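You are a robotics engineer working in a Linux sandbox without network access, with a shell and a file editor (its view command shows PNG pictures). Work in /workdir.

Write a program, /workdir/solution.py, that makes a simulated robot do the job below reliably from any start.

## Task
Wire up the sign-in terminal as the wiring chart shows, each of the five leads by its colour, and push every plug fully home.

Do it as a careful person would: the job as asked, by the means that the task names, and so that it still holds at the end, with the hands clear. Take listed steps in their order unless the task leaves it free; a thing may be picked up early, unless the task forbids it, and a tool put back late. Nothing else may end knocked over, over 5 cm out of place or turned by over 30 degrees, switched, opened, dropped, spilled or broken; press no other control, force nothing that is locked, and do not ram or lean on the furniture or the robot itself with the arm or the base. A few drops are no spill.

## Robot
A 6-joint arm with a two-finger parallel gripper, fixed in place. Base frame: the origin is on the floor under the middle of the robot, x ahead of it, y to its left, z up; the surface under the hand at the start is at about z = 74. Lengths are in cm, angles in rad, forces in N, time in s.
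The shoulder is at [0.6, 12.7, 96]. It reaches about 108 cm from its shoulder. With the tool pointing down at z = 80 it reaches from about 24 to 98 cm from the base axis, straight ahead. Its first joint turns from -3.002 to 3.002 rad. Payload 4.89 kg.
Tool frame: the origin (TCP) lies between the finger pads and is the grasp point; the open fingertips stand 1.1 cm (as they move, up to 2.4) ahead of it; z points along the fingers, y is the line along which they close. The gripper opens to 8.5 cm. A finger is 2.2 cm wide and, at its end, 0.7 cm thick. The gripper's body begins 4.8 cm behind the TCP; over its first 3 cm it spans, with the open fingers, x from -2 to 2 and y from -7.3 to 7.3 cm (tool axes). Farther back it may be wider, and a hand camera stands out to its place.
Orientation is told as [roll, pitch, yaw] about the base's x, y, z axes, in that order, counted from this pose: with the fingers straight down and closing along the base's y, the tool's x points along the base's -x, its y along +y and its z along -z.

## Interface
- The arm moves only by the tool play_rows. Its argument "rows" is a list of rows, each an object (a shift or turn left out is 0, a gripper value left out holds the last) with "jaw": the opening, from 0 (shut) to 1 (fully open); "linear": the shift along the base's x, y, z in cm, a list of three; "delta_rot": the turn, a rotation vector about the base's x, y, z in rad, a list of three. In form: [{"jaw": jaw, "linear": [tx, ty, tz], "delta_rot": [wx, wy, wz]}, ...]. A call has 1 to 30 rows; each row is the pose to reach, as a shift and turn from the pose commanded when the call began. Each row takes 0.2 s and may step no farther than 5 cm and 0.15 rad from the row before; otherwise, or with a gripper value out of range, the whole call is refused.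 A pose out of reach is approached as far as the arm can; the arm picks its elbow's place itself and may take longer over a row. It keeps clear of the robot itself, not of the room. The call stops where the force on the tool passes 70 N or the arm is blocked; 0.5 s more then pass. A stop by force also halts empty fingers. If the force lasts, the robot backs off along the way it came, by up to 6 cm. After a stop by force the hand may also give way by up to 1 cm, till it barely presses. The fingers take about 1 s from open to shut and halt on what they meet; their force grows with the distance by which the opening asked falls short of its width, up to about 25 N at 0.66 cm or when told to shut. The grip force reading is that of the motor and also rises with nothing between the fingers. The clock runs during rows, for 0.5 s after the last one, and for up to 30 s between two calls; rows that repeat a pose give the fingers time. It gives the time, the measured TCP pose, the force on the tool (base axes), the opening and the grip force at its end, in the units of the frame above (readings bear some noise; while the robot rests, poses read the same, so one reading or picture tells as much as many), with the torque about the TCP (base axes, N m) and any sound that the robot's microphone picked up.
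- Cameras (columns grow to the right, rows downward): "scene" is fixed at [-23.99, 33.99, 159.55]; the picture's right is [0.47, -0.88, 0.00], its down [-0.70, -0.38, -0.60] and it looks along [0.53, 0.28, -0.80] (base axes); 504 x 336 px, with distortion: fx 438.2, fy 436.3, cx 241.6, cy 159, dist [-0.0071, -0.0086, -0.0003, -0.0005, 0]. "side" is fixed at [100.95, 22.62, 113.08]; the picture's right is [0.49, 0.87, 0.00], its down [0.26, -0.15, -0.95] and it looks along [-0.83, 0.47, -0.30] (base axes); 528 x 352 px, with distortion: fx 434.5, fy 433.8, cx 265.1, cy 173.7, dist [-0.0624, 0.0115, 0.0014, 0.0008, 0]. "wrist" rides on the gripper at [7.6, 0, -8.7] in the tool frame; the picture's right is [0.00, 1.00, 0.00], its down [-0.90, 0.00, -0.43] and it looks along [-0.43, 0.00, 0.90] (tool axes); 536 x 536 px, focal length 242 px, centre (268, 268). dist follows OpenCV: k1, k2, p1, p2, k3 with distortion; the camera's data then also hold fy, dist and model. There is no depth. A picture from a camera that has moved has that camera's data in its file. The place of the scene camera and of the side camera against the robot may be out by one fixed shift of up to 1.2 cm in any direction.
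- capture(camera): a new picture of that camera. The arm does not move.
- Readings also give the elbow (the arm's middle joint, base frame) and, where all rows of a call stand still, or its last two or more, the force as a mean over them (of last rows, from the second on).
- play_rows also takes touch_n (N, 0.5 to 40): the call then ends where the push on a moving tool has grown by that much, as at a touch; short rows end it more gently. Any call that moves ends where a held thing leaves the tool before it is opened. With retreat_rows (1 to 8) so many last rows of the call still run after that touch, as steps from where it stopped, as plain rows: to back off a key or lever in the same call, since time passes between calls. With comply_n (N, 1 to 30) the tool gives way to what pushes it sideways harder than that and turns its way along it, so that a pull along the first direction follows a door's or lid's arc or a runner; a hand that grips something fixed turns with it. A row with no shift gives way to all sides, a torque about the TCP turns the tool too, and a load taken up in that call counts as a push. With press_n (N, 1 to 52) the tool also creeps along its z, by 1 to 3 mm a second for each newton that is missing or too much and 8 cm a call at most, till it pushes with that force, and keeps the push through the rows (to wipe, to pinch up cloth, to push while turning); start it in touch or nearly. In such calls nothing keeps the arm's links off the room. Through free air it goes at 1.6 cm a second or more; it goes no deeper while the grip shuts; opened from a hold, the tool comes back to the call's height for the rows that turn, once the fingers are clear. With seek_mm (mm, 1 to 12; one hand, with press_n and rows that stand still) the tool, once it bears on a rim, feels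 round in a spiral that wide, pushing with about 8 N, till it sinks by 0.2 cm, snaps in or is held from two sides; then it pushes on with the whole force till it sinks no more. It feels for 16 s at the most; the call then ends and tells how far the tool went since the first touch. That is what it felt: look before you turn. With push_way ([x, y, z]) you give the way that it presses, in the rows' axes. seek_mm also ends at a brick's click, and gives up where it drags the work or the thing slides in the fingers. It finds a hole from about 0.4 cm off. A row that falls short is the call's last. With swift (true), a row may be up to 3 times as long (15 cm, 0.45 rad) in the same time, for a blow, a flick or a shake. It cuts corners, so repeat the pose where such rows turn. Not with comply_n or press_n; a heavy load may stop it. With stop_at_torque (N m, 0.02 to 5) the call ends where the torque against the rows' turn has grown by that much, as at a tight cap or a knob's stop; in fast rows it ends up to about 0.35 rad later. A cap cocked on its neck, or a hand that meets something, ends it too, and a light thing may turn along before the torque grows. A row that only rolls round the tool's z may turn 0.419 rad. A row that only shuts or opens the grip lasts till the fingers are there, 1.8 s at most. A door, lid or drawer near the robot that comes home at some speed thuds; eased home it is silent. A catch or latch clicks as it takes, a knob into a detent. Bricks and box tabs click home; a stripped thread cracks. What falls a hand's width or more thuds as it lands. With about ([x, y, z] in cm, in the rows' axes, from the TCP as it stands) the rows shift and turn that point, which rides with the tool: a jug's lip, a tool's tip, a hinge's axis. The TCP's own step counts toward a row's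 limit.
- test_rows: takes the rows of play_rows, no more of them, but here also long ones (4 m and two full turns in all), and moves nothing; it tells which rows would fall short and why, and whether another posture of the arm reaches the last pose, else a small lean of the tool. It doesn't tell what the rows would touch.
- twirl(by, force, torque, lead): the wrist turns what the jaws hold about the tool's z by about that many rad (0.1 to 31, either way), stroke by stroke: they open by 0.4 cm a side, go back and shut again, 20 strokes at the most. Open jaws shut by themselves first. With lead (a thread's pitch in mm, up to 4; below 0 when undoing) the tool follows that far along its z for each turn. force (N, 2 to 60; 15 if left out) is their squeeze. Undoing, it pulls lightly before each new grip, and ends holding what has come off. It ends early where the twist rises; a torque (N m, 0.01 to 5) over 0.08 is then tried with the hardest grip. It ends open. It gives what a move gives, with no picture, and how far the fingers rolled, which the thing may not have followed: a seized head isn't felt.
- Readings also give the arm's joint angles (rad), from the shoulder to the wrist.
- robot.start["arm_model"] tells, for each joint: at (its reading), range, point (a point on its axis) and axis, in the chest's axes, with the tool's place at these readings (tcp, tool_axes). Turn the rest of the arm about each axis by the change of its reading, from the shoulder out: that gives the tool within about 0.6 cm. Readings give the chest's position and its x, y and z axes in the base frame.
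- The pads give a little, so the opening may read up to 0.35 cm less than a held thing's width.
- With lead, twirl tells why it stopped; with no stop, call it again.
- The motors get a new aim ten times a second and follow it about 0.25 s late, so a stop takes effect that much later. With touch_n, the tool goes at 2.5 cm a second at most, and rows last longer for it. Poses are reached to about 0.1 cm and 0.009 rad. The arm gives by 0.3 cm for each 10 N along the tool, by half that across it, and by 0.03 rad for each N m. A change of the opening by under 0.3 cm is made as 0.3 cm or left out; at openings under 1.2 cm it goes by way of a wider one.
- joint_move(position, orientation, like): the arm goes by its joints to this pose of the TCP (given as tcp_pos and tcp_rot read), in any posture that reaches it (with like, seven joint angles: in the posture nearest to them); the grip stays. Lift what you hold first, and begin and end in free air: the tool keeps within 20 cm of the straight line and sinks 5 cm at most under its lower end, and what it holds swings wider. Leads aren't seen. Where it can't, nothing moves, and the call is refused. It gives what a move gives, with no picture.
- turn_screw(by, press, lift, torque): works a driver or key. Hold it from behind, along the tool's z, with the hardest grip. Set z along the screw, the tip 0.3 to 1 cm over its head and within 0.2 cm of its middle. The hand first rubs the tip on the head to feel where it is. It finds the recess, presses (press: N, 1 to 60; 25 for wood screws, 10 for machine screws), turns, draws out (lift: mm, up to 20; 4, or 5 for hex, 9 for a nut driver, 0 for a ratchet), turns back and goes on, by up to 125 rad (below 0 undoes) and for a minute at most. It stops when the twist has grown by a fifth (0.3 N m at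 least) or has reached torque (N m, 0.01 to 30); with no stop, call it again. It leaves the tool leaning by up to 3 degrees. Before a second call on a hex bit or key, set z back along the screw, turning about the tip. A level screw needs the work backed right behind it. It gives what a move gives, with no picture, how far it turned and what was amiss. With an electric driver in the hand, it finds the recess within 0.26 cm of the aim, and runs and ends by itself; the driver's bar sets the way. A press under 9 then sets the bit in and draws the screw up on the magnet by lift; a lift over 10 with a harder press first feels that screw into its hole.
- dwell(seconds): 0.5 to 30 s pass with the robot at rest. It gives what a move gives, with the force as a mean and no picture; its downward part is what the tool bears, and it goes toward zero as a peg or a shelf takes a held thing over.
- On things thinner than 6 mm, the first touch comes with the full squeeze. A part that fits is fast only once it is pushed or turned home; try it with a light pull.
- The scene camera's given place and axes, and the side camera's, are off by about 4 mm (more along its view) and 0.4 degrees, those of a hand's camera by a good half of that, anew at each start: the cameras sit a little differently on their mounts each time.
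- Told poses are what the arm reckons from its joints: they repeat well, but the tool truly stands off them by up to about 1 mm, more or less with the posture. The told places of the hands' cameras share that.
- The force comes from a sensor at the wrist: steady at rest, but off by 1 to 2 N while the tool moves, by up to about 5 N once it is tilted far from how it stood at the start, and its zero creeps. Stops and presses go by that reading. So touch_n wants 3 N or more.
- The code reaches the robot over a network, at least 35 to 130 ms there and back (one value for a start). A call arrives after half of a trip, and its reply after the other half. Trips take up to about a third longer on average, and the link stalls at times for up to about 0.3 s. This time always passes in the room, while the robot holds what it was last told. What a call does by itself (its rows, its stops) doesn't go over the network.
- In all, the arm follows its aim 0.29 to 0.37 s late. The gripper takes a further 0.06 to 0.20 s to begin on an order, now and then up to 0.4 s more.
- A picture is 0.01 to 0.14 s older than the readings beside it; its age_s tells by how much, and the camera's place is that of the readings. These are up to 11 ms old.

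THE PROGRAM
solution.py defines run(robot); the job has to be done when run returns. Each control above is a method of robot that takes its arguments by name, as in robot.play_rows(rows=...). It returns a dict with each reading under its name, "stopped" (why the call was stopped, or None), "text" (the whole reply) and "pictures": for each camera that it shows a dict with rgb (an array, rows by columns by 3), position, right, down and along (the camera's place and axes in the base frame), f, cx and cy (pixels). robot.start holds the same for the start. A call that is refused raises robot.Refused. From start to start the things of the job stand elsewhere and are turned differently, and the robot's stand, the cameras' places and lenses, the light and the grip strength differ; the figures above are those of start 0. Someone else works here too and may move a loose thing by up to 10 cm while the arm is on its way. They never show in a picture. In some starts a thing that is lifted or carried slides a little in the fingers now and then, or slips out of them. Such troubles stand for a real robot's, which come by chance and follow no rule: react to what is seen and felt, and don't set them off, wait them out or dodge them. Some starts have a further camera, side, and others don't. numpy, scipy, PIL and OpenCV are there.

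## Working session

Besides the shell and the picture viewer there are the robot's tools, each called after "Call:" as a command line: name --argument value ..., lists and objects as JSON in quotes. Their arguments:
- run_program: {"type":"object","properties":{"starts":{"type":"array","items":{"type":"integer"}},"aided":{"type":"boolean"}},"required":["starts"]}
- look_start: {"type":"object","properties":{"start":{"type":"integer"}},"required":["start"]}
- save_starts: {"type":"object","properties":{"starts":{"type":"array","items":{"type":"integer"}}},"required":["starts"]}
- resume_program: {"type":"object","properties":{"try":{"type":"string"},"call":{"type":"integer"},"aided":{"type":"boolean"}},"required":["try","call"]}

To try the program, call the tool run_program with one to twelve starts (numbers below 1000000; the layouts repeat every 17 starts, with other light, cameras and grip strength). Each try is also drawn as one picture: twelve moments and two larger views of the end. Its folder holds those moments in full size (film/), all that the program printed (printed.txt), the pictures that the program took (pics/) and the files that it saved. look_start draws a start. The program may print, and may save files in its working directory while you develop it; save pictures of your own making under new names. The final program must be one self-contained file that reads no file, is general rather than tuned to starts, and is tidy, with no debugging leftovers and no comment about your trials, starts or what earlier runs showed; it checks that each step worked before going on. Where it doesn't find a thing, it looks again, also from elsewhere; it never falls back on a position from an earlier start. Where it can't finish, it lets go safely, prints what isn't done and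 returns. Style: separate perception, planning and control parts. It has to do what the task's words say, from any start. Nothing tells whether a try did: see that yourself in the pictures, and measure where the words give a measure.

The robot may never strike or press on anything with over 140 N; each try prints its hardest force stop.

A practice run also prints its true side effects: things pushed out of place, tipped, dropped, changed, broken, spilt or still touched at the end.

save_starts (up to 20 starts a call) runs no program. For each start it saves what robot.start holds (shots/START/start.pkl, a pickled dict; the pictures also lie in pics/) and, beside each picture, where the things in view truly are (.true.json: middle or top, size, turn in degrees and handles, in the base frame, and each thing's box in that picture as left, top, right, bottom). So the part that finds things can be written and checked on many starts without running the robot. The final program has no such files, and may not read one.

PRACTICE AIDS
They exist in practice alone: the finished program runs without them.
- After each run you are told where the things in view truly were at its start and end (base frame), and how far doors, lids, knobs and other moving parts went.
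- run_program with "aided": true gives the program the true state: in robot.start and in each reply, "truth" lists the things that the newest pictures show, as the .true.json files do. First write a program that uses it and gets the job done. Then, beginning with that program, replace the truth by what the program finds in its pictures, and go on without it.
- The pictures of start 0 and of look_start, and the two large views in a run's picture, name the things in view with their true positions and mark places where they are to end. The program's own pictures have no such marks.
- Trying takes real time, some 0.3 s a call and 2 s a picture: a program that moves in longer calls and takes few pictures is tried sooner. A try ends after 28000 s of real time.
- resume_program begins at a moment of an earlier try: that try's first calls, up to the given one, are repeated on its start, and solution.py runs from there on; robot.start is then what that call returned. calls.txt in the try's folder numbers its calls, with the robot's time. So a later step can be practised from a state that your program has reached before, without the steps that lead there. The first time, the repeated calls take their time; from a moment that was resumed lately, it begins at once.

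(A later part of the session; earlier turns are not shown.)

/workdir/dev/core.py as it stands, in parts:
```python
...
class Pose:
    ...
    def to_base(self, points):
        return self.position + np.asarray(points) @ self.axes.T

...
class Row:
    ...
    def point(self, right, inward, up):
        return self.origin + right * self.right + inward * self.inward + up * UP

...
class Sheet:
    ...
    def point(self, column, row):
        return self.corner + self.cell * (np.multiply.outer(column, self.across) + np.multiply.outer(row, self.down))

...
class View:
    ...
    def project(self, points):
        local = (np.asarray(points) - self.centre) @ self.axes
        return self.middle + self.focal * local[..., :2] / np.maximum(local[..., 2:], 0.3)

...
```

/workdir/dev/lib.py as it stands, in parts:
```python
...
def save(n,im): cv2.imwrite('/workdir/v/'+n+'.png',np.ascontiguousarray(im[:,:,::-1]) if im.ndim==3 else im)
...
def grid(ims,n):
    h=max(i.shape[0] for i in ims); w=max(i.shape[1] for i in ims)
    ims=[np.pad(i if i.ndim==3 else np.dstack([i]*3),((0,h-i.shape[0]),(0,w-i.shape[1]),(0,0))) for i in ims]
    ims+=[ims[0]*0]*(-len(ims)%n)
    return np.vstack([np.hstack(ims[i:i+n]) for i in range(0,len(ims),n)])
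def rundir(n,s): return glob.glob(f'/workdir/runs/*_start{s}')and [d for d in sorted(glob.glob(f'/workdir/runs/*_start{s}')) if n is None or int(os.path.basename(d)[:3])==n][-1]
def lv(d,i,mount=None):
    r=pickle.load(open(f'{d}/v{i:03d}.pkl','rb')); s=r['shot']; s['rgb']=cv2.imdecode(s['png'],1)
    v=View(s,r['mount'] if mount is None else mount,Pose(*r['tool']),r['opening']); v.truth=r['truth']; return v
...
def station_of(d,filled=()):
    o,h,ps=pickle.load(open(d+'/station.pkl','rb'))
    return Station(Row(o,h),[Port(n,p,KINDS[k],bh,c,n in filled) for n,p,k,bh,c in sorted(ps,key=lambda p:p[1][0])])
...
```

```bash
cd /workdir; cat dev/brief.sh; for s in 103 104 106 107 108 111 112 113 115 117 118; do echo "$s tasks $(grep -c ^TASK runs/025_start$s/log.txt) draws $(grep -c '^TASK.*DRAW' runs/025_start$s/log.txt) rim $(grep -c 'push ON_RIM' runs/025_start$s/log.txt) jam $(grep -c 'push JAM' runs/025_start$s/log.txt) failed $(grep -c 'push FAILED' runs/025_start$s/log.txt) heard $(grep -c 'heard' runs/025_start$s/log.txt) reseat $(grep -c reseat runs/025_start$s/log.txt) printed $(wc -c < runs/025_start$s/printed.txt)"; done; dev/brief.sh 025_start104 150
```

```text
#!/bin/sh
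# brief.sh rundir : the log without routine lines
tail -n +4 /workdir/runs/$1/log.txt | grep -vE "^  (last|pick x|insert True|inspect|push HOME|draw_out True)" | grep -vE "^  grasp True.*dz-?0.[01]|^  held.* fit(1.00|0.[89])|^  close.* s(1.00|0.[89]).*\[0, [01]\]" | sed -E 's/ setbacks / sb/; s/cov.beside //; s/ roll-?[0-9]+ / /; s/ open[0-9.]+//; s/[ ]+/ /g; s/\(\(?//g; s/\)\)?//g; s/stopped in row//; s/the force on the tool changed by as much as was asked; the com/TOUCH/' | awk '/drawplan/{d=$0; next} {if(d){print d; d=""} print}' | cut -c1-${2:-170}
103 tasks 19 draws 9 rim 0 jam 0 failed 0 heard 0 reseat 0 printed 0
104 tasks 22 draws 8 rim 55 jam 6 failed 1 heard 2 reseat 0 printed 0
106 tasks 19 draws 9 rim 0 jam 0 failed 0 heard 1 reseat 0 printed 0
107 tasks 15 draws 3 rim 0 jam 0 failed 0 heard 0 reseat 0 printed 0
108 tasks 18 draws 8 rim 8 jam 1 failed 0 heard 0 reseat 0 printed 0
111 tasks 16 draws 6 rim 0 jam 0 failed 0 heard 0 reseat 0 printed 0
112 tasks 15 draws 4 rim 0 jam 0 failed 0 heard 0 reseat 0 printed 0
113 tasks 16 draws 6 rim 0 jam 0 failed 0 heard 0 reseat 0 printed 0
115 tasks 18 draws 8 rim 0 jam 0 failed 0 heard 0 reseat 0 printed 0
117 tasks 20 draws 10 rim 0 jam 1 failed 0 heard 0 reseat 0 printed 0
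118 tasks 14 draws 4 rim 0 jam 0 failed 0 heard 0 reseat 0 printed 0
TASK t62 v16 CHIME DRAW green [-16.3 -3.8 0.7] h178 r0 s1.00 seen 10 of 10 sb0
 drawplan 15 end [-16.3 -3.8 0.7] [-9.9, -4.5, 2.6], 2.97, [ 1.4, -15.8, 2.6], 2.32
TASK t105 v21 POWER PACK DRAW black [15.3 -3.7 0.6] h6 r-2 s1.00 seen 10 of 10 sb0
 drawplan 18 end [15.3 -3.7 0.6] [10.3, -4.5, 2.6], 0.0, [ 10.3, -15.5, 2.6], 1.2
TASK t146 v26 POWER PACK connect black [ 13.3 -11.2 0.6] h57 r-0 s0.96 seen 10 of 10 sb1
TASK t217 v33 POWER DRAW black [ -2.9 -11.1 0.6] h171 r-2 s0.98 seen 9 of 9 sb0
 drawplan 16 end [ -2.9 -11.1 0.6] [ 2.6, -12. , 2.5], 2.97, [ 9.6, -12. , 2.5], 3.08
TASK t257 v38 POWER connect black [ 3.9 -11.7 0.7] h179 r0 s1.00 seen 9 of 9 sb1
TASK t322 v45 DOOR CHIME DRAW green [35.1 -4.2 0.6] h48 r-3 s0.90 seen 8 of 8 sb1
 drawplan 11 end [35.1 -4.2 0.6] [32.3, -7.2, 2.5], 0.87, [ 16.9, -11.4, 2.5], 0.33
TASK t365 v50 NETWORK BOX connect yellow [ 25.6 -15.1 0.6] h1 r1 s0.83 seen 8 of 8 sb0
 t388 heard: thud
 grasp True lean0.17 roll0.00 dz0.31 w 1.45 25.9
 push ON_RIM [0.09 0.03] r-1 -1.30/2 -1.27/5 -1.26/6 -1.25/9 -1.23/12 -1.20/16 -1.21/10
 push ON_RIM [ 0.04 -0.37] r-1 -1.43/3 -1.42/6 -1.42/9 -1.42/12 -1.42/15 -1.43/10
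 push ON_RIM [0.08 0.24] r-0 -1.33/4 -1.17/2 -1.15/7 -1.14/11 -1.14/14 -1.13/5
 push ON_RIM [ 0.22 -0.22] r-0 -1.39/2 -1.40/4 -1.39/10 -1.39/13 -1.40/7
 push ON_RIM [-0.21 -0.13] r-0 -1.39/3 -1.39/7 -1.39/9 -1.40/12 -1.40/7
 push ON_RIM [0.27 0.14] r-1 -1.38/5 -1.39/6 -1.38/8 -1.38/14 -1.38/6
 push ON_RIM [-0.22 0.1 ] r-0 -1.37/6 -1.38/9 -1.39/12 -1.38/14 -1.39/9
 push ON_RIM [-0.01 -0.57] r-0 -1.40/4 -1.40/6 -1.40/9 -1.39/12 -1.40/6
 push JAMMED [0.13 0.45] r-1 -1.35/3 -1.34/6 -1.23/7 -1.11/6 -1.10/10 -1.10/12 -1.10/15 -0.99/15 -0.70/13 -0.67/13 -0.65/16 -0.57/18 -0.53/19 -0.39/19
 push FAILED [0.07 0.47] r3 0.07/3 0.15/4 0.27/7 0.49/4 0.53/6 0.54/7 0.62/9 0.67/11 0.67/13 0.72/15 0.71/8
 insert False
 held t573 v56 x-0.19 z2.82 lean19.6 s0.51 fit0.51 rise -6 w 1.39
 push JAMMED [0.11 0.1 ] r-1 -0.25/3 -0.18/4 -0.14/5 -0.08/7 0.14/6 0.14/9 0.20/11 0.24/12 0.30/14 0.34/17 0.37/18 0.43/21 0.55/21 0.57/25 0.59/28 0.5
 move short t614 v56 [62.84 63.79 79.61] 1.56 at [62.76 64.78 79.56] 1.57 [] [3.8, 9.4, 1.6]
 push JAMMED [ 0.12 -0.05] r2 -0.41/2 -0.28/5 -0.28/8 -0.27/11 -0.18/10 -0.15/13 -0.13/15 -0.10/15 0.12/16 0.14/15 0.17/18 0.26/20 0.33/21 0.36/23 0.4
 move short t658 v56 [62.88 63.65 79.35] 1.56 at [62.86 64.82 79.29] 1.57 [] [7.2, 18.3, 1.0]
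 push JAMMED [0.11 0.01] r-5 -0.34/3 -0.35/7 -0.35/10 -0.36/13 -0.35/16 -0.35/19 -0.35/22 -0.32/25 -0.27/27 -0.10/25 -0.08/27 0.15/25 0.28/24 0.37/27 
 push JAMMED [ 0.03 -0.1 ] r6 0.42/3 0.42/6 0.42/9 0.42/12 0.42/15 0.42/18 0.43/21 0.43/24 0.62/24 0.64/25 0.67/28 0.67/32 0.67/17
 push JAMMED [0.01 0.07] r-7 0.33/3 0.36/6 0.38/9 0.39/12 0.41/15 0.43/19 0.43/22 0.44/26 0.45/29 0.46/31 0.41/16
 insert False
 lay_down roll 0.0
 move short t786 v56 [62.73 45.82 80.24] 1.57 at [62.72 49.9 80.72] 1.57  7: TOUCH [] [2.2, 1.0, -0.4]
 set_down NoneType: None

 t793 heard: pop
TASK t799 v58 CHIME connect green [ -6.1 -12.1 0.7] h134 r-1 s1.00 seen 8 of 8 sb2
TASK t865 v65 DOOR CHIME connect green [ 30. -11.3 0.6] h11 r-2 s1.00 seen 7 of 7 sb0
TASK t936 v72 NET connect yellow [-10.3 -15.6 0.7] h-177 r-2 s0.97 seen 6 of 6 sb1
TASK t1005 v79 NETWORK BOX DRAW yellow [ 31.3 -18.9 0.6] h62 r-0 s0.92 seen 5 of 5 sb0
 drawplan 19 end [ 31.3 -18.9 0.6] [ 27.2, -22.3, 2.5], -0.35, [ 22.2, -27.2, 2.5], -0.29
TASK t1047 v84 NETWORK BOX DRAW yellow [ 28.9 -26.1 0.7] h27 r-1 s0.87 seen 5 of 5 sb1
 drawplan 17 end [ 28.9 -26.1 0.7] [ 23. , -26.5, 2.5], -0.87, [ 16.2, -28.4, 2.5], -0.75
TASK t1091 v89 NETWORK BOX connect yellow [ 23.6 -29.3 0.7] h19 r-1 s1.00 seen 5 of 5 sb2
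 push ON_RIM [ 0.04 -0.01] r-1 -1.57/4 -1.57/7 -1.57/9 -1.57/13 -1.57/15 -1.56/10
 push ON_RIM [ 0.06 -0.26] r-0 -1.61/2 -1.59/3 -1.59/7 -1.59/10 -1.58/13 -1.58/8
 push ON_RIM [-0.02 0.32] r-1 -1.58/4 -1.58/6 -1.57/9 -1.58/12 -1.57/9
 push ON_RIM [ 0.25 -0.03] r0 -1.47/3 -1.47/7 -1.47/10 -1.45/13 -1.40/7
 push ON_RIM [-0.19 -0.19] r-0 -1.59/3 -1.58/6 -1.58/9 -1.57/15 -1.57/7
 push ON_RIM [0.22 0.09] r-0 -1.38/2 -1.36/3 -1.34/7 -1.33/10 -1.33/13 -1.33/8
 push ON_RIM [-0.19 0.17] r-0 -1.59/3 -1.60/6 -1.59/9 -1.58/12 -1.57/15 -1.58/10
 push ON_RIM [ 0.03 -0.61] r-0 -1.56/2 -1.57/4 -1.60/7 -1.60/13 -1.60/4
 push ON_RIM [0.07 0.46] r-0 -1.57/2 -1.58/7 -1.59/9 -1.58/14 -1.58/6
 insert False
 push ON_RIM [0.05 0.02] r-1 -1.59/4 -1.60/8 -1.60/10 -1.59/15 -1.59/18 -1.58/19 -1.59/13
 push ON_RIM [ 0.01 -0.29] r-0 -1.59/3 -1.59/6 -1.58/9 -1.58/11 -1.58/15 -1.58/20 -1.58/10
 push ON_RIM [0.03 0.28] r-1 -1.58/4 -1.58/7 -1.58/10 -1.57/13 -1.58/16 -1.58/18 -1.57/21 -1.58/12
 push ON_RIM [ 0.25 -0.05] r-0 -1.39/6 -1.39/10 -1.38/13 -1.37/16 -1.36/19 -1.36/10
 push ON_RIM [-0.23 -0.07] r-0 -1.60/2 -1.60/7 -1.59/9 -1.59/12 -1.59/16 -1.59/18 -1.58/21 -1.57/10
 push ON_RIM [0.24 0.08] r-1 -1.43/2 -1.39/2 -1.35/6 -1.34/9 -1.33/11 -1.33/14 -1.32/17 -1.27/19 -1.27/12
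 push ON_RIM [-0.19 0.13] r-1 -1.58/3 -1.58/6 -1.57/9 -1.57/12 -1.55/15 -1.54/17 -1.54/20 -1.54/12
 push ON_RIM [ 0.01 -0.58] r-0 -1.57/3 -1.57/7 -1.58/9 -1.58/12 -1.56/17 -1.55/20 -1.56/9
 push ON_RIM [0.03 0.54] r-0 -1.55/2 -1.55/6 -1.55/10 -1.55/12 -1.55/15 -1.54/18 -1.55/10
 insert False
 lay_down roll 0.0
TASK t1367 v97 NETWORK BOX connect yellow [ 26.7 -16. 0.6] h95 r2 s0.77 seen 5 of 5 sb3
 push ON_RIM [ 0.04 -0.02] r-0 -1.20/2 -1.20/4 -1.21/10 -1.20/13 -1.20/8
 push ON_RIM [-0.05 -0.32] r-0 -1.20/2 -1.20/6 -1.20/9 -1.20/12 -1.21/6
 push ON_RIM [-0.02 0.29] r-1 -1.24/3 -1.24/7 -1.21/10 -1.22/13 -1.22/7
 push ON_RIM [ 0.22 -0.14] r-0 -1.12/3 -1.01/6 -1.02/7 -1.02/14 -1.01/5
 push ON_RIM [-0.2 -0.18] r-1 -1.21/2 -1.21/6 -1.20/9 -1.19/12 -1.19/15 -1.19/9
 push ON_RIM [0.28 0.18] r-0 -1.22/3 -1.22/7 -1.22/10 -1.22/13 -1.22/7
 push ON_RIM [-0.27 0.09] r-0 -1.24/2 -1.24/5 -1.23/8 -1.23/12 -1.23/14 -1.24/8
 push ON_RIM [-0.01 -0.55] r-0 -1.25/2 -1.26/4 -1.26/7 -1.25/13 -1.25/4
 push ON_RIM [0.01 0.53] r-0 -1.24/4 -1.24/7 -1.23/10 -1.24/13 -1.24/7
 insert False
 push ON_RIM [ 0.16 -0.08] r-1 -1.21/2 -1.15/5 -1.02/5 -0.97/6 -0.98/9 -0.98/13 -0.99/16 -0.98/19 -0.98/10
 push ON_RIM [-0.05 -0.27] r-1 -1.23/2 -1.24/3 -1.23/10 -1.23/12 -1.23/16 -1.23/18 -1.24/10
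 push ON_RIM [0.03 0.29] r-0 -1.25/3 -1.25/6 -1.23/13 -1.24/16 -1.24/19 -1.23/7
 push ON_RIM [ 0.16 -0.09] r-0 -1.07/3 -0.98/5 -0.98/7 -0.97/10 -0.97/13 -0.96/16 -0.96/21 -0.95/10
 push ON_RIM [-0.18 -0.12] r-0 -1.24/4 -1.23/7 -1.24/9 -1.24/12 -1.23/18 -1.23/7
 push ON_RIM [ 0.15 -0. ] r-1 -1.19/2 -1.19/7 -0.94/3 -0.94/6 -0.94/9 -0.94/11 -0.93/15 -0.94/18 -0.94/21 -0.93/12
 push ON_RIM [-0.14 0.25] r-0 -1.20/7 -1.20/10 -1.20/12 -1.20/15 -1.20/18 -1.20/10
 push ON_RIM [ 0.08 -0.65] r-1 -1.21/2 -1.22/7 -1.21/10 -1.22/13 -1.22/16 -1.21/19 -1.22/10
 push ON_RIM [0.08 0.52] r-1 -1.22/4 -1.23/7 -1.22/10 -1.22/14 -1.23/16 -1.22/19 -1.23/11
 insert False
 lay_down roll 0.0
TASK t1693 v105 NETWORK BOX DRAW yellow [ 27.4 -12.7 0.6] h87 r0 s1.00 seen 5 of 5 sb4
 drawplan 12 end [ 27.4 -12.7 0.6] [ 24.7, -18.7, 2.5], 0.35, [ 14.1, -21.6, 2.5], -0.32
TASK t1733 v110 NETWORK BOX connect yellow [ 21.2 -19.9 0.6] h41 r-1 s0.98 seen 5 of 5 sb5
 push ON_RIM [0.03 0.01] r-0 -1.54/4 -1.54/7 -1.53/9 -1.53/13 -1.54/7
 push ON_RIM [ 0.1 -0.29] r-1 -1.57/3 -1.57/6 -1.57/9 -1.57/12 -1.57/15 -1.57/9
 push ON_RIM [0.07 0.33] r-1 -1.55/3 -1.56/6 -1.55/9 -1.56/12 -1.56/15 -1.56/9
 push ON_RIM [ 0.28 -0.07] r-0 -1.45/2 -1.44/5 -1.44/9 -1.43/12 -1.43/7
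 push ON_RIM [-0.3 -0.18] r-1 -1.57/2 -1.57/7 -1.57/10 -1.57/13 -1.56/7
 push ON_RIM [0.23 0.15] r-0 -1.38/2 -1.35/5 -1.36/6 -1.35/11 -1.31/14 -1.31/6
 push ON_RIM [-0.24 0.09] r-1 -1.53/2 -1.53/4 -1.52/7 -1.53/10 -1.52/13 -1.53/7
 push ON_RIM [-0. -0.48] r-0 -1.54/2 -1.53/6 -1.53/8 -1.53/12 -1.54/6
 push ON_RIM [-0.02 0.5 ] r-1 -1.52/4 -1.52/7 -1.53/10 -1.53/12 -1.53/15 -1.53/10
 insert False
 push ON_RIM [0.16 0.06] r-0 -1.52/3 -1.38/2 -1.37/3 -1.35/7 -1.35/10 -1.34/13 -1.32/17 -1.29/19 -1.23/8
 push ON_RIM [ 0. -0.25] r-0 -1.54/3 -1.55/9 -1.54/12 -1.54/16 -1.54/19 -1.54/10
TASK t1929 v118 BADGE PRINTER connect blue [-30.5 -25.1 0.6] h-180 r1 s1.00 seen 4 of 4 sb0
TASK t1996 v125 PRINTER DRAW blue [ 7.7 -15.9 0.6] h-5 r0 s0.98 seen 3 of 3 sb0
 drawplan 20 end [ 7.7 -15.9 0.6] [ 1.4, -14.7, 2.5], -0.17, [ -9.2, -17.6, 2.5], 0.19
TASK t2036 v130 PRINTER connect blue [ -2.8 -16.3 0.7] h24 r0 s1.00 seen 3 of 3 sb1
TASK t2097 v137 CARD READER connect red [-29.5 -20.1 0.6] h178 r-0 s1.00 seen 2 of 2 sb0
TASK t2161 v144 READER connect red [ 13.4 -24.8 0.6] h-13 r-0 s1.00 seen 1 of 1 sb0
TASK t2253 v163 POWER PACK connect black [ 44.7 -10.6 0.6] h34 r-2 s1.00 seen 1 of 1 sb0
END t2335 v178 cpu122 []
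```

```bash
cd /workdir; head -3 runs/025_start104/log.txt | cut -c1-400; awk '/^TASK t365/,/^TASK t799/' runs/025_start104/log.txt | grep -v "push ON_RIM" | cut -c1-200 | head -12;  awk '/^TASK t1091/,/^TASK t1929/' runs/025_start104/log.txt | grep -v "push ON_RIM" | cut -c1-200; cat dev/lib.py | head -60
```

```text
mount [(0.0521), (-0.2424), (-0.1879), (0.0013), (0.0036), (-0.0053)]
wiring blue red green yellow black True
station (([36.3 , 66.97, 73.94]), (89.94), [(-31.81, 0, 7.5), (-19.82, 0, 6.0), (-9.91, 0, 6.0), (-5.12, 0, 6.0), (-0.32, 2, 6.0), (4.48, 1, 6.0), (9.28, 3, 6.0), (17.97, 2, 6.2), (26.45, 1, 6.0), (34.96, 3, 6.0)])
TASK t365 v50 NETWORK BOX connect yellow [ 25.6 -15.1   0.6] h1 r1 roll-5 s0.83 seen 8 of 8 setbacks 0
  close yellow [ 25.8 -15.2   0.8] h1 r-3 roll-8 s0.80  cov/beside [0, 1]
  last [-0.01  0.11 -0.  ] s1.00
   t388 heard: thud
  grasp True lean0.17 roll0.00 open2.6 dz0.31 w 1.45 25.9
  pick x-0.32 z2.69 lean12.9 s0.80
  held t395 v55 x-0.57 z2.71 lean13.9 s0.89 fit0.89  rise -1 w 1.45
  push JAMMED [0.13 0.45] r-1 -1.35/3 -1.34/6 -1.23/7 -1.11/6 -1.10/10 -1.10/12 -1.10/15 -0.99/15 -0.70/13 -0.67/13 -0.65/16 -0.57/18 -0.53/19 -0.39/19 -0.30/20 -0.20/19 -0.11/19 0.02/19 0.17/19 0.28/
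  push FAILED [0.07 0.47] r3 0.07/3 0.15/4 0.27/7 0.49/4 0.53/6 0.54/7 0.62/9 0.67/11 0.67/13 0.72/15 0.71/8
  insert False
  held t573 v56 x-0.19 z2.82 lean19.6 s0.51 fit0.51  rise -6 w 1.39
  push JAMMED [0.11 0.1 ] r-1 -0.25/3 -0.18/4 -0.14/5 -0.08/7 0.14/6 0.14/9 0.20/11 0.24/12 0.30/14 0.34/17 0.37/18 0.43/21 0.55/21 0.57/25 0.59/28 0.58/32 0.59/14
TASK t1091 v89 NETWORK BOX connect yellow [ 23.6 -29.3   0.7] h19 r-1 roll9 s1.00 seen 5 of 5 setbacks 2
  close yellow [ 23.6 -29.2   1. ] h19 r4 roll11 s0.96  cov/beside [0, 0]
  last [ 0.01  0.04 -0.  ] s0.85
  grasp True lean0.40 roll0.00 open2.6 dz-0.03 w 1.45 23.7
  pick x-0.41 z2.44 lean18.6 s0.96
  held t1125 v94 x-0.29 z2.54 lean25.8 s0.85 fit0.85  rise -7 w 1.45
  insert False
  held t1226 v95 x-0.23 z2.58 lean26.2 s0.88 fit0.88  rise -0 w 1.45
  insert False
  lay_down roll 0.0
TASK t1367 v97 NETWORK BOX connect yellow [ 26.7 -16.    0.6] h95 r2 roll-4 s0.77 seen 5 of 5 setbacks 3
  close yellow [ 26.8 -15.6   0.6] h86 r-1 roll-7 s0.91  cov/beside [0, 1]
  last [0.02 0.04 0.  ] s0.86
  grasp True lean0.20 roll0.00 open2.6 dz-0.00 w 1.48 24.7
  pick x-0.46 z2.58 lean12.5 s0.91
  held t1393 v102 x-0.56 z2.60 lean14.2 s0.96 fit0.96  rise -1 w 1.48
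  insert False
  held t1523 v103 x-0.52 z2.63 lean14.1 s0.96 fit0.96  rise -0 w 1.45
  insert False
  lay_down roll 0.0
TASK t1693 v105 NETWORK BOX DRAW yellow [ 27.4 -12.7   0.6] h87 r0 roll-6 s1.00 seen 5 of 5 setbacks 4
  drawplan 8 end [ 27.4 -12.7   0.6] (([ 22.6, -18.4,   2.5]), (-0.52), ([ 13. , -23.9,   2.5]), (-0.76))
  drawplan 12 end [ 27.4 -12.7   0.6] (([ 24.7, -18.7,   2.5]), (0.35), ([ 14.1, -21.6,   2.5]), (-0.32))
  grasp True lean0.00 roll0.00 open1.6 dz0.03 w 0.32 26.0
TASK t1733 v110 NETWORK BOX connect yellow [ 21.2 -19.9   0.6] h41 r-1 roll-5 s0.98 seen 5 of 5 setbacks 5
  close yellow [ 21.5 -20.    1.1] h40 r2 roll15 s0.93  cov/beside [0, 1]
  last [-0.02 -0.   -0.  ] s0.94
  grasp True lean0.25 roll0.00 open2.6 dz0.08 w 1.45 24.5
  pick x-0.40 z2.40 lean12.5 s0.93
  held t1760 v115 x-0.25 z2.54 lean19.7 s0.92 fit0.92  rise -7 w 1.45
  insert False
  held t1866 v116 x-0.20 z2.59 lean21.4 s0.89 fit0.89  rise -2 w 1.45
  push HOME [0.1  0.25] r-0 -1.45/3 -1.41/5 -1.39/7 -1.13/6 -1.09/7 -0.87/5 -0.82/6 -0.76/8 -0.74/10 -0.70/12 -0.66/14 -0.64/15 -0.22/8* -0.20/12 -0.20/16 -0.20/6
  insert True
TASK t1929 v118 BADGE PRINTER connect blue [-30.5 -25.1   0.6] h-180 r1 roll-6 s1.00 seen 4 of 4 setbacks 0
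import glob, os
_src=''.join(open(f).read() for f in sorted(glob.glob('/workdir/src/p*.py')))
open('/workdir/dev/core.py','w').write(_src)
from core import *
import core, pickle, json, sys, time
np.set_printoptions(precision=2,suppress=True,linewidth=170)
def save(n,im): cv2.imwrite('/workdir/v/'+n+'.png',np.ascontiguousarray(im[:,:,::-1]) if im.ndim==3 else im)
def toolpose(shot):
    M=np.array([shot['right'],shot['down'],shot['along']]).T
    N=np.array([[0,1,0],[-.9026,0,-.4305],[-.4305,0,.9026]]).T
    R=M@N.T; h,p,r=Rotation.from_matrix(R@TOOL_DOWN).as_euler('ZYX')
    return Pose(shot['position']-R@np.array([7.56,0,-8.7]),h,-p,r)
def pv(f,mount=np.zeros(6),opening=8.5):
    s=pickle.load(open(f,'rb'))['pictures']['wrist']; return View(s,mount,toolpose(s),opening)
def grid(ims,n):
    h=max(i.shape[0] for i in ims); w=max(i.shape[1] for i in ims)
    ims=[np.pad(i if i.ndim==3 else np.dstack([i]*3),((0,h-i.shape[0]),(0,w-i.shape[1]),(0,0))) for i in ims]
    ims+=[ims[0]*0]*(-len(ims)%n)
    return np.vstack([np.hstack(ims[i:i+n]) for i in range(0,len(ims),n)])
def rundir(n,s): return glob.glob(f'/workdir/runs/*_start{s}')and [d for d in sorted(glob.glob(f'/workdir/runs/*_start{s}')) if n is None or int(os.path.basename(d)[:3])==n][-1]
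def lv(d,i,mount=None):
    r=pickle.load(open(f'{d}/v{i:03d}.pkl','rb')); s=r['shot']; s['rgb']=cv2.imdecode(s['png'],1)
    v=View(s,r['mount'] if mount is None else mount,Pose(*r['tool']),r['opening']); v.truth=r['truth']; return v
FACE=[77,67,67,67,72,67,67,72,67,67,77,67,77,67,67,67,77]
CX=[26,31,36,36,41,36,36,41,31,46,36,36,31,36,46,41,36]
OFF={'BADGE PRINTER':-31.5,'CARD READER':-19.5,'PRINTER':-9.55,'READER':-4.75,'CHIME':0.05,'NET':4.85,'POWER':9.65,'DOOR CHIME':18.34,'NETWORK BOX':26.84,'POWER PACK':35.34}
WIRING=list(zip(TERMINAL_LABELS,('blue','red','green','yellow','black'),DEVICE_NAMES))
KIND=dict(blue=KINDS[0],red=KINDS[0],yellow=KINDS[1],green=KINDS[2],black=KINDS[3])
def true_station(s,filled=()):
    row=Row(np.array([CX[s%17],FACE[s%17],74.]),np.pi/2)
    return Station(row,[Port(n,row.point(OFF[n],0,3),KIND[c],7.5 if 'BADGE' in n else 6,c,n in filled) for l,c,d in WIRING for n in (l,d)])
def true_plugs(T):
    out=[]
    for t in T:
        if t['name'].endswith(' plug'):
            c=t['name'].split()[0]; h=np.radians(t['yaw']+90); k=KIND[c]
            out.append(Plug(c,k,np.array(t['centre'])+level(h)*(BOOT_LENGTH-k.tip)/2,attitude(h,0,0)))
    return out
PAL=np.array([[255,255,255],[255,0,0],[230,200,0],[0,200,0],[0,0,255],[0,0,0],[190,190,220]],np.uint8)
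def drawplug(view,p,half=40,k=5,img=None):
    c=view.project(p.centre).round().astype(int); im=np.pad(view.rgb if img is None else img,((200,200),(200,200),(0,0)))
    c=np.clip(c,-100,636); im=im[c[1]+200-half:c[1]+200+half,c[0]+200-half:c[0]+200+half]
    im=cv2.resize(im,None,fx=k,fy=k,interpolation=cv2.INTER_CUBIC)
    for part in [p.body,p.ends[0]]:
        q=(view.project(part)-c+half+.5)*k-.5
        cv2.polylines(im,[cv2.convexHull((q*16).astype(np.int32))],True,(255,0,255),1,cv2.LINE_AA,4)
    return im
def station_of(d,filled=()):
    o,h,ps=pickle.load(open(d+'/station.pkl','rb'))
    return Station(Row(o,h),[Port(n,p,KINDS[k],bh,c,n in filled) for n,p,k,bh,c in sorted(ps,key=lambda p:p[1][0])])
import re
def closes(d):
    """(first view number, colour, row coords, line) of each close look in a log"""
    out=[]; L=open(d+'/log.txt').read().split('\n')
    for a,b in zip(L,L[1:]):
        if a.startswith('TASK') and b.startswith('  close'):
            out.append((int(re.search(r' v(\d+) ',a)[1]),b.split()[1],np.array(re.search(r'\[(.*?)\]',b)[1].split(),float),b))
    return out
def tasks(d):
    """(view number after overview, port name, kind, row coords or None, ports filled before, lines) per task"""
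```

```bash
cd /workdir; grep "grasp True lean0.[1-9]" runs/025_start104/log.txt | cut -c1-80; cd dev; cat > t30.py <<'E'
from lib import *
d=rundir(25,104)
ims=[]
for i in (55,56,94,95,102,103,115,116,77):
    v=lv(d,i); c=v.project(v.tool.to_base([-0.3,0,2.5])).round().astype(int)
    im=v.rgb[c[1]-60:c[1]+45,c[0]-55:c[0]+55]
    ims.append(cv2.resize(im,None,fx=3.5,fy=3.5,interpolation=cv2.INTER_CUBIC))
save('o',grid(ims,3))
E
python t30.py
```

```text
  grasp True lean0.31 roll0.00 open2.6 dz-0.02 w 1.39 24.8
  grasp True lean0.32 roll0.00 open2.6 dz0.04 w 1.39 24.8
  grasp True lean0.17 roll0.00 open2.6 dz0.31 w 1.45 25.9
  grasp True lean0.29 roll0.00 open2.6 dz0.04 w 1.39 25.4
  grasp True lean0.33 roll0.00 open2.6 dz0.00 w 1.39 25.1
  grasp True lean0.36 roll0.00 open2.6 dz-0.04 w 1.39 25.4
  grasp True lean0.40 roll0.00 open2.6 dz-0.03 w 1.45 23.7
  grasp True lean0.20 roll0.00 open2.6 dz-0.00 w 1.48 24.7
  grasp True lean0.25 roll0.00 open2.6 dz0.08 w 1.45 24.5
  grasp True lean0.34 roll0.00 open2.9 dz0.07 w 1.68 23.5
  grasp True lean0.32 roll0.00 open2.9 dz-0.06 w 1.68 26.0
  grasp True lean0.33 roll0.00 open2.9 dz0.03 w 1.68 23.2
  grasp True lean0.34 roll0.00 open2.9 dz0.00 w 1.68 26.1
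  grasp True lean0.30 roll0.00 open2.6 dz-0.06 w 1.39 25.0
```

View /workdir/v/o.png

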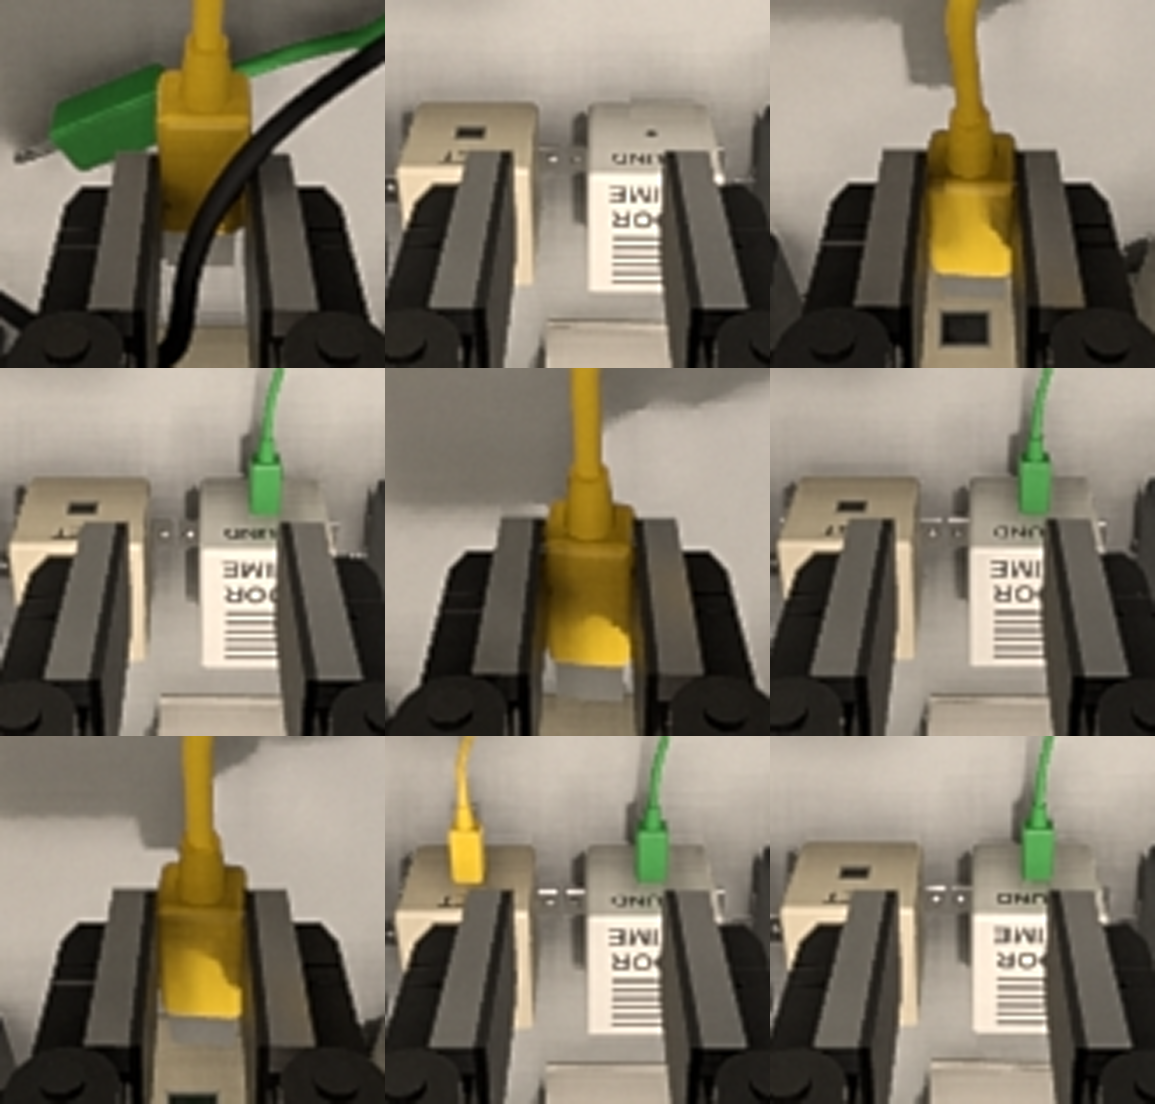

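```bash
cd /workdir; grep -h -B3 "grasp True lean0.[1-9].* w 1.4[3-9]\|grasp True lean0.[1-9].* w 1.7[3-9]" runs/02[35]_*/log.txt | grep -E "close|grasp" | cut -c1-110; cd dev; cat > t30.py <<'E'
from lib import *
d=rundir(25,104); st=station_of(d)
ims=[]
for v0,rc in ((50,(25.8,-15.2,.8)),(89,(23.6,-29.2,1.)),(97,(26.8,-15.6,.6)),(110,(21.5,-20,1.1))):
    for i in (0,1,3):
        v=lv(d,v0+i); c=v.project(st.row.point(*rc)).round().astype(int)
        h=36 if i<3 else 50
        im=np.pad(v.rgb,((99,99),(99,99),(0,0)))[c[1]+99-h:c[1]+99+h,c[0]+99-h:c[0]+99+h]
        ims.append(cv2.resize(im,(280,280),interpolation=cv2.INTER_CUBIC))
    v=lv(d,v0+4); c=v.project(v.tool.to_base([-0.3,0,2.5])).round().astype(int)
    ims.append(cv2.resize(v.rgb[c[1]-55:c[1]+45,c[0]-50:c[0]+50],(280,280),interpolation=cv2.INTER_CUBIC))
save('o',grid(ims,4))
E
python t30.py
```

```text
  close blue [ -4.  -18.4   0.7] h-5 r-1 roll5 s0.88  cov/beside [0, 1]
  grasp True lean0.20 roll0.00 open2.9 dz0.01 w 1.73 33.9
  close blue [-13.1 -24.2   0.7] h34 r0 roll-15 s1.00  cov/beside [0, 1]
  grasp True lean0.22 roll0.00 open2.9 dz-0.07 w 1.77 28.8
  close red [-14.2 -20.9   0.6] h-174 r1 roll1 s1.00  cov/beside [0, 0]
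  grasp True lean0.34 roll0.00 open2.9 dz0.03 w 1.73 20.9
  close black [  6.8 -21.5   0.9] h157 r-1 roll-16 s0.95  cov/beside [0, 0]
  grasp True lean0.32 roll0.00 open2.6 dz0.03 w 1.43 26.7
  close yellow [ 25.8 -15.2   0.8] h1 r-3 roll-8 s0.80  cov/beside [0, 1]
  grasp True lean0.17 roll0.00 open2.6 dz0.31 w 1.45 25.9
  close yellow [ 23.6 -29.2   1. ] h19 r4 roll11 s0.96  cov/beside [0, 0]
  grasp True lean0.40 roll0.00 open2.6 dz-0.03 w 1.45 23.7
  close yellow [ 26.8 -15.6   0.6] h86 r-1 roll-7 s0.91  cov/beside [0, 1]
  grasp True lean0.20 roll0.00 open2.6 dz-0.00 w 1.48 24.7
  close yellow [ 21.5 -20.    1.1] h40 r2 roll15 s0.93  cov/beside [0, 1]
  grasp True lean0.25 roll0.00 open2.6 dz0.08 w 1.45 24.5
  close red [-11.7 -15.9   0.6] h176 r-1 roll-0 s1.00  cov/beside [0, 0]
  grasp True lean0.31 roll0.00 open2.9 dz0.05 w 1.73 36.6
  close blue [  3.8 -17.6   0.6] h-0 r1 roll0 s1.00  cov/beside [0, 0]
  grasp True lean0.34 roll0.00 open2.9 dz-0.07 w 1.73 37.4
  close red [ 11.9 -21.6   0.6] h16 r-0 roll3 s1.00  cov/beside [0, 0]
  grasp True lean0.33 roll0.00 open2.9 dz-0.01 w 1.73 33.6
  close blue [-26.7 -15.1   0.7] h-175 r1 roll0 s1.00  cov/beside [0, 0]
  grasp True lean0.36 roll0.00 open2.9 dz0.03 w 1.73 23.8
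  close blue [  7.6 -15.2   0.7] h7 r-2 roll-3 s0.89  cov/beside [0, 1]
  grasp True lean0.18 roll0.00 open2.9 dz0.00 w 1.73 27.4
  close blue [-15.3 -15.7   0.7] h-173 r1 roll-8 s1.00  cov/beside [0, 0]
  grasp True lean0.34 roll0.00 open2.9 dz-0.01 w 1.73 26.0
  close red [-17.  -22.4   0.6] h176 r0 roll-8 s1.00  cov/beside [0, 0]
  grasp True lean0.34 roll0.00 open2.9 dz0.01 w 1.73 35.1
  close red [ 13.6 -26.8   0.6] h-17 r1 roll7 s1.00  cov/beside [0, 0]
  grasp True lean0.34 roll0.00 open2.9 dz0.05 w 1.73 25.7
```

View /workdir/v/o.png

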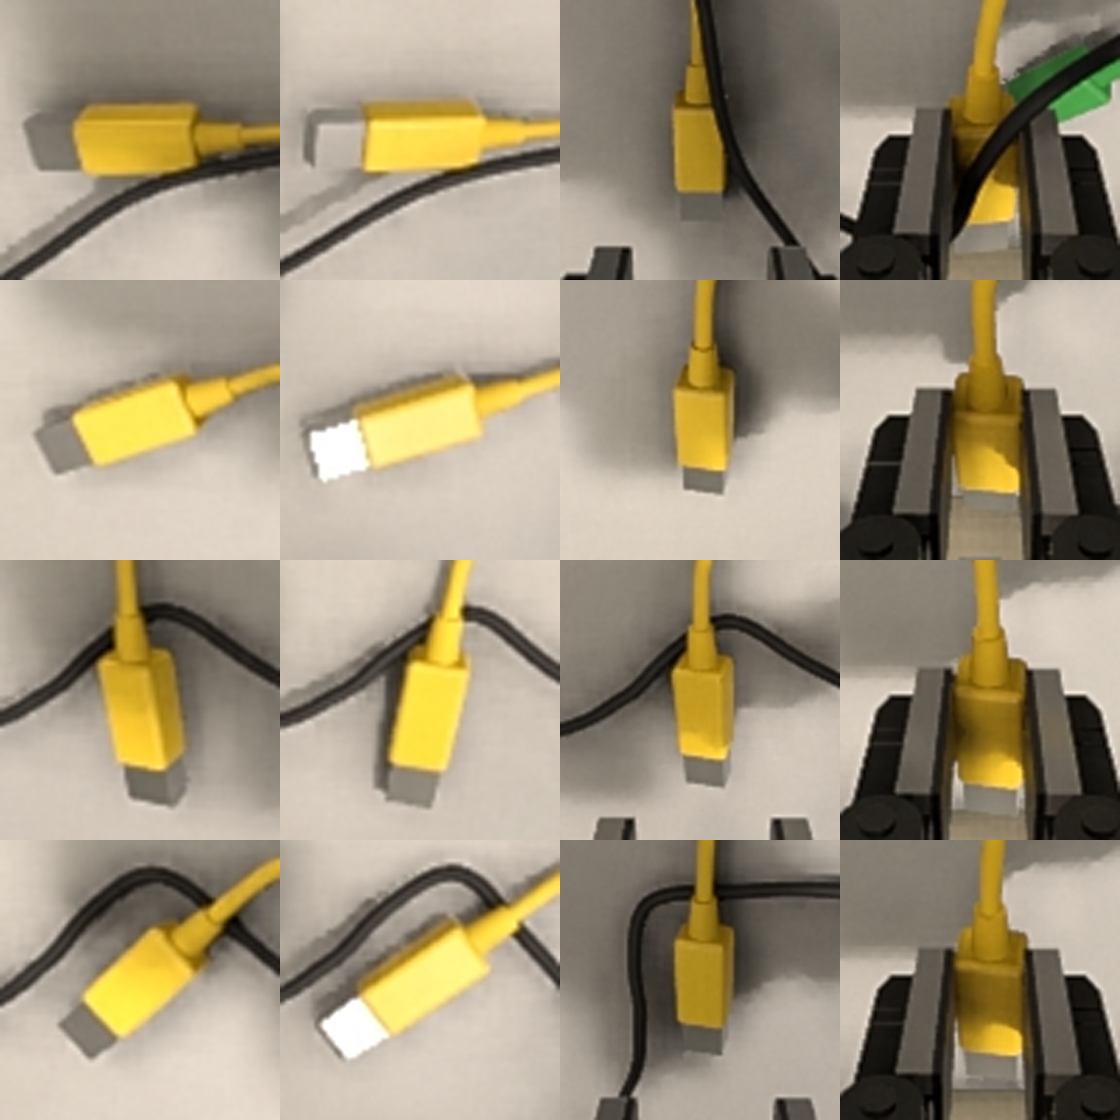

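```bash
cd /workdir; for s in 106 108 117; do echo == $s; dev/brief.sh 025_start$s 170 | grep -v "drawplan\|DRAW" | grep -B1 -A1 -v "^TASK\|^END" | head -24; grep "inspect" runs/025_start$s/log.txt | grep -v "s1.00 h-\?[01]\." | cut -c1-80; done
```

```text
== 106
TASK t340 v45 POWER connect black [ 11.7 -10.6 0.9] h-117 r-10 s0.99 seen 8 of 8 sb2
 t456 heard: thud
TASK t538 v67 POWER PACK connect black [ 3.3 -30.6 0.7] h-9 r-1 s1.00 seen 7 of 7 sb3
 held t581 v72 x-0.21 z2.67 lean25.7 s1.00 fit0.59 rise -3 w 1.39
TASK t618 v74 BADGE PRINTER connect blue [-32.3 -12.6 0.6] h169 r-0 s1.00 seen 6 of 6 sb0
--
TASK t930 v107 CARD READER connect red [-12.6 -23.3 0.6] h160 r0 s1.00 seen 2 of 2 sb0
 move short t1065 v124 [22.66 51.3 78.02] 0.5 at [29.99 53.32 78.03] 0.43  10: the force on the tool changed by as much as was asked; the co [] [-1.3, 0.9, -1.5]
 put_back None
TASK t1082 v126 READER connect red [ 9.9 -12.6 0.6] h20 r-3 s1.00 seen 1 of 1 sb2
  inspect red False [ 0.06 -0.02  0.08] s0.96 h-0.5 
  inspect green True [0.02 0.   0.07] s0.95 h-0.6 
  inspect yellow False [0.04 0.04 0.1 ] s0.92 h-2.7 
  inspect yellow False [0.01 0.13 0.  ] s0.95 h-2.1 
== 108
TASK t261 v38 CHIME connect green [ -7.1 -11.2 0.7] h153 r-3 s0.90 seen 9 of 9 sb1
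 held t287 v43 x-0.43 z2.23 lean5.8 s0.76 fit0.76 rise 7 w 1.39
 push ON_RIM [ 0.01 -0.07] r-1 -1.41/3 -1.41/7 -1.39/10 -1.39/13 -1.40/7
 push ON_RIM [ 0. -0.27] r-0 -1.42/2 -1.40/6 -1.38/9 -1.38/12 -1.39/6
 push ON_RIM [-0.02 0.31] r-0 -1.37/5 -1.32/7 -1.34/10 -1.34/14 -1.33/7
 push ON_RIM [ 0.2 -0.18] r-0 -1.42/2 -1.40/6 -1.39/10 -1.38/13 -1.40/6
 push ON_RIM [-0.21 -0.11] r-0 -1.41/2 -1.40/6 -1.39/9 -1.39/12 -1.40/7
 push ON_RIM [0.22 0.16] r-0 -1.45/2 -1.45/5 -1.44/9 -1.45/12 -1.45/6
 push ON_RIM [-0.2 0.15] r-0 -1.41/3 -1.41/6 -1.41/9 -1.40/12 -1.40/6
 push ON_RIM [-0.02 -0.59] r-0 -1.38/6 -1.37/9 -1.37/13 -1.39/4
 push JAMMED [0.01 0.41] r-1 -1.15/2 -1.13/3 -1.05/5 -0.96/7 -0.80/5 -0.73/7 -0.72/10 -0.72/13 -0.72/16 -0.72/19 -0.66/22 -0.65/26 -0.65/13
TASK t481 v50 NETWORK BOX connect yellow [ 34. -16.7 0.6] h12 r0 s1.00 seen 8 of 8 sb0
--
TASK t1116 v121 POWER PACK connect black [36.6 -5.8 0.6] h58 r-2 s1.00 seen 1 of 1 sb0
 held t1140 v126 x-0.35 z2.50 lean19.3 s0.89 fit0.70 rise -0 w 1.39
END t1193 v136 cpu104 []
  inspect red False [ 0.03 -0.02  0.07] s0.91 h-0.5 
  inspect green True [-0.05 -0.06  0.07] s0.70 h0.5 
  inspect yellow False [ 0.03 -0.08  0.12] s0.85 h-1.5 
  inspect yellow False [0.06 0.03 0.07] s0.99 h0.6 
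  inspect black False [ 0.01 -0.01  0.  ] s0.85 h0.1 
  inspect black True [-0.01 -0.05 -0.02] s0.81 h0.4 
== 117
TASK t62 v16 DOOR CHIME connect green [21.2 -6.1 0.5] h-0 r-1 s1.00 seen 10 of 10 sb0
 push JAMMED [-0.06 0.13] r-1 -1.25/3 -1.10/6 -1.07/7 -0.88/6 -0.67/4 -0.63/6 -0.60/9 -0.58/10 -0.51/11 -0.49/15 -0.47/16 -0.41/19 -0.39/22 -0.34/25 -0.34/29 -0.34/14
TASK t202 v28 CHIME connect green [ 0.1 -9.5 0.9] h118 r-13 s1.00 seen 9 of 9 sb1
--
TASK t453 v54 BADGE PRINTER connect blue [-39.5 -20.7 0.6] h-177 r0 s1.00 seen 6 of 6 sb0
 grasp False lean0.00 roll0.15 dz0.06 w 0.0 29.8
TASK t685 v81 PRINTER connect blue [-29.9 -18.2 0.6] h-8 r-0 s0.88 seen 5 of 5 sb4
--
TASK t1037 v122 POWER PACK connect black [ -5.2 -19.9 0.6] h36 r-1 s1.00 seen 2 of 2 sb2
 held t1078 v127 x-0.35 z2.48 lean20.2 s0.76 fit0.76 rise -1 w 1.41
TASK t1116 v129 POWER connect black [ 3.7 -21.5 0.6] h170 r1 s1.00 seen 1 of 1 sb0
  inspect red False [ 0.04 -0.01  0.08] s0.86 h-0.8 
  inspect green False [ 0.03 -0.03  0.07] s0.94 h0.7 
  inspect green True [-0.02 -0.07  0.03] s0.78 h0.1 
  inspect yellow False [ 0.05 -0.08  0.1 ] s0.87 h-1.4 
  inspect black False [ 0.02  0.01 -0.03] s0.96 h0.1 
  inspect black True [-0.   -0.    0.01] s0.96 h-0.5 
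  inspect yellow False [ 0.05  0.17 -0.  ] s0.93 h-1.2 
```

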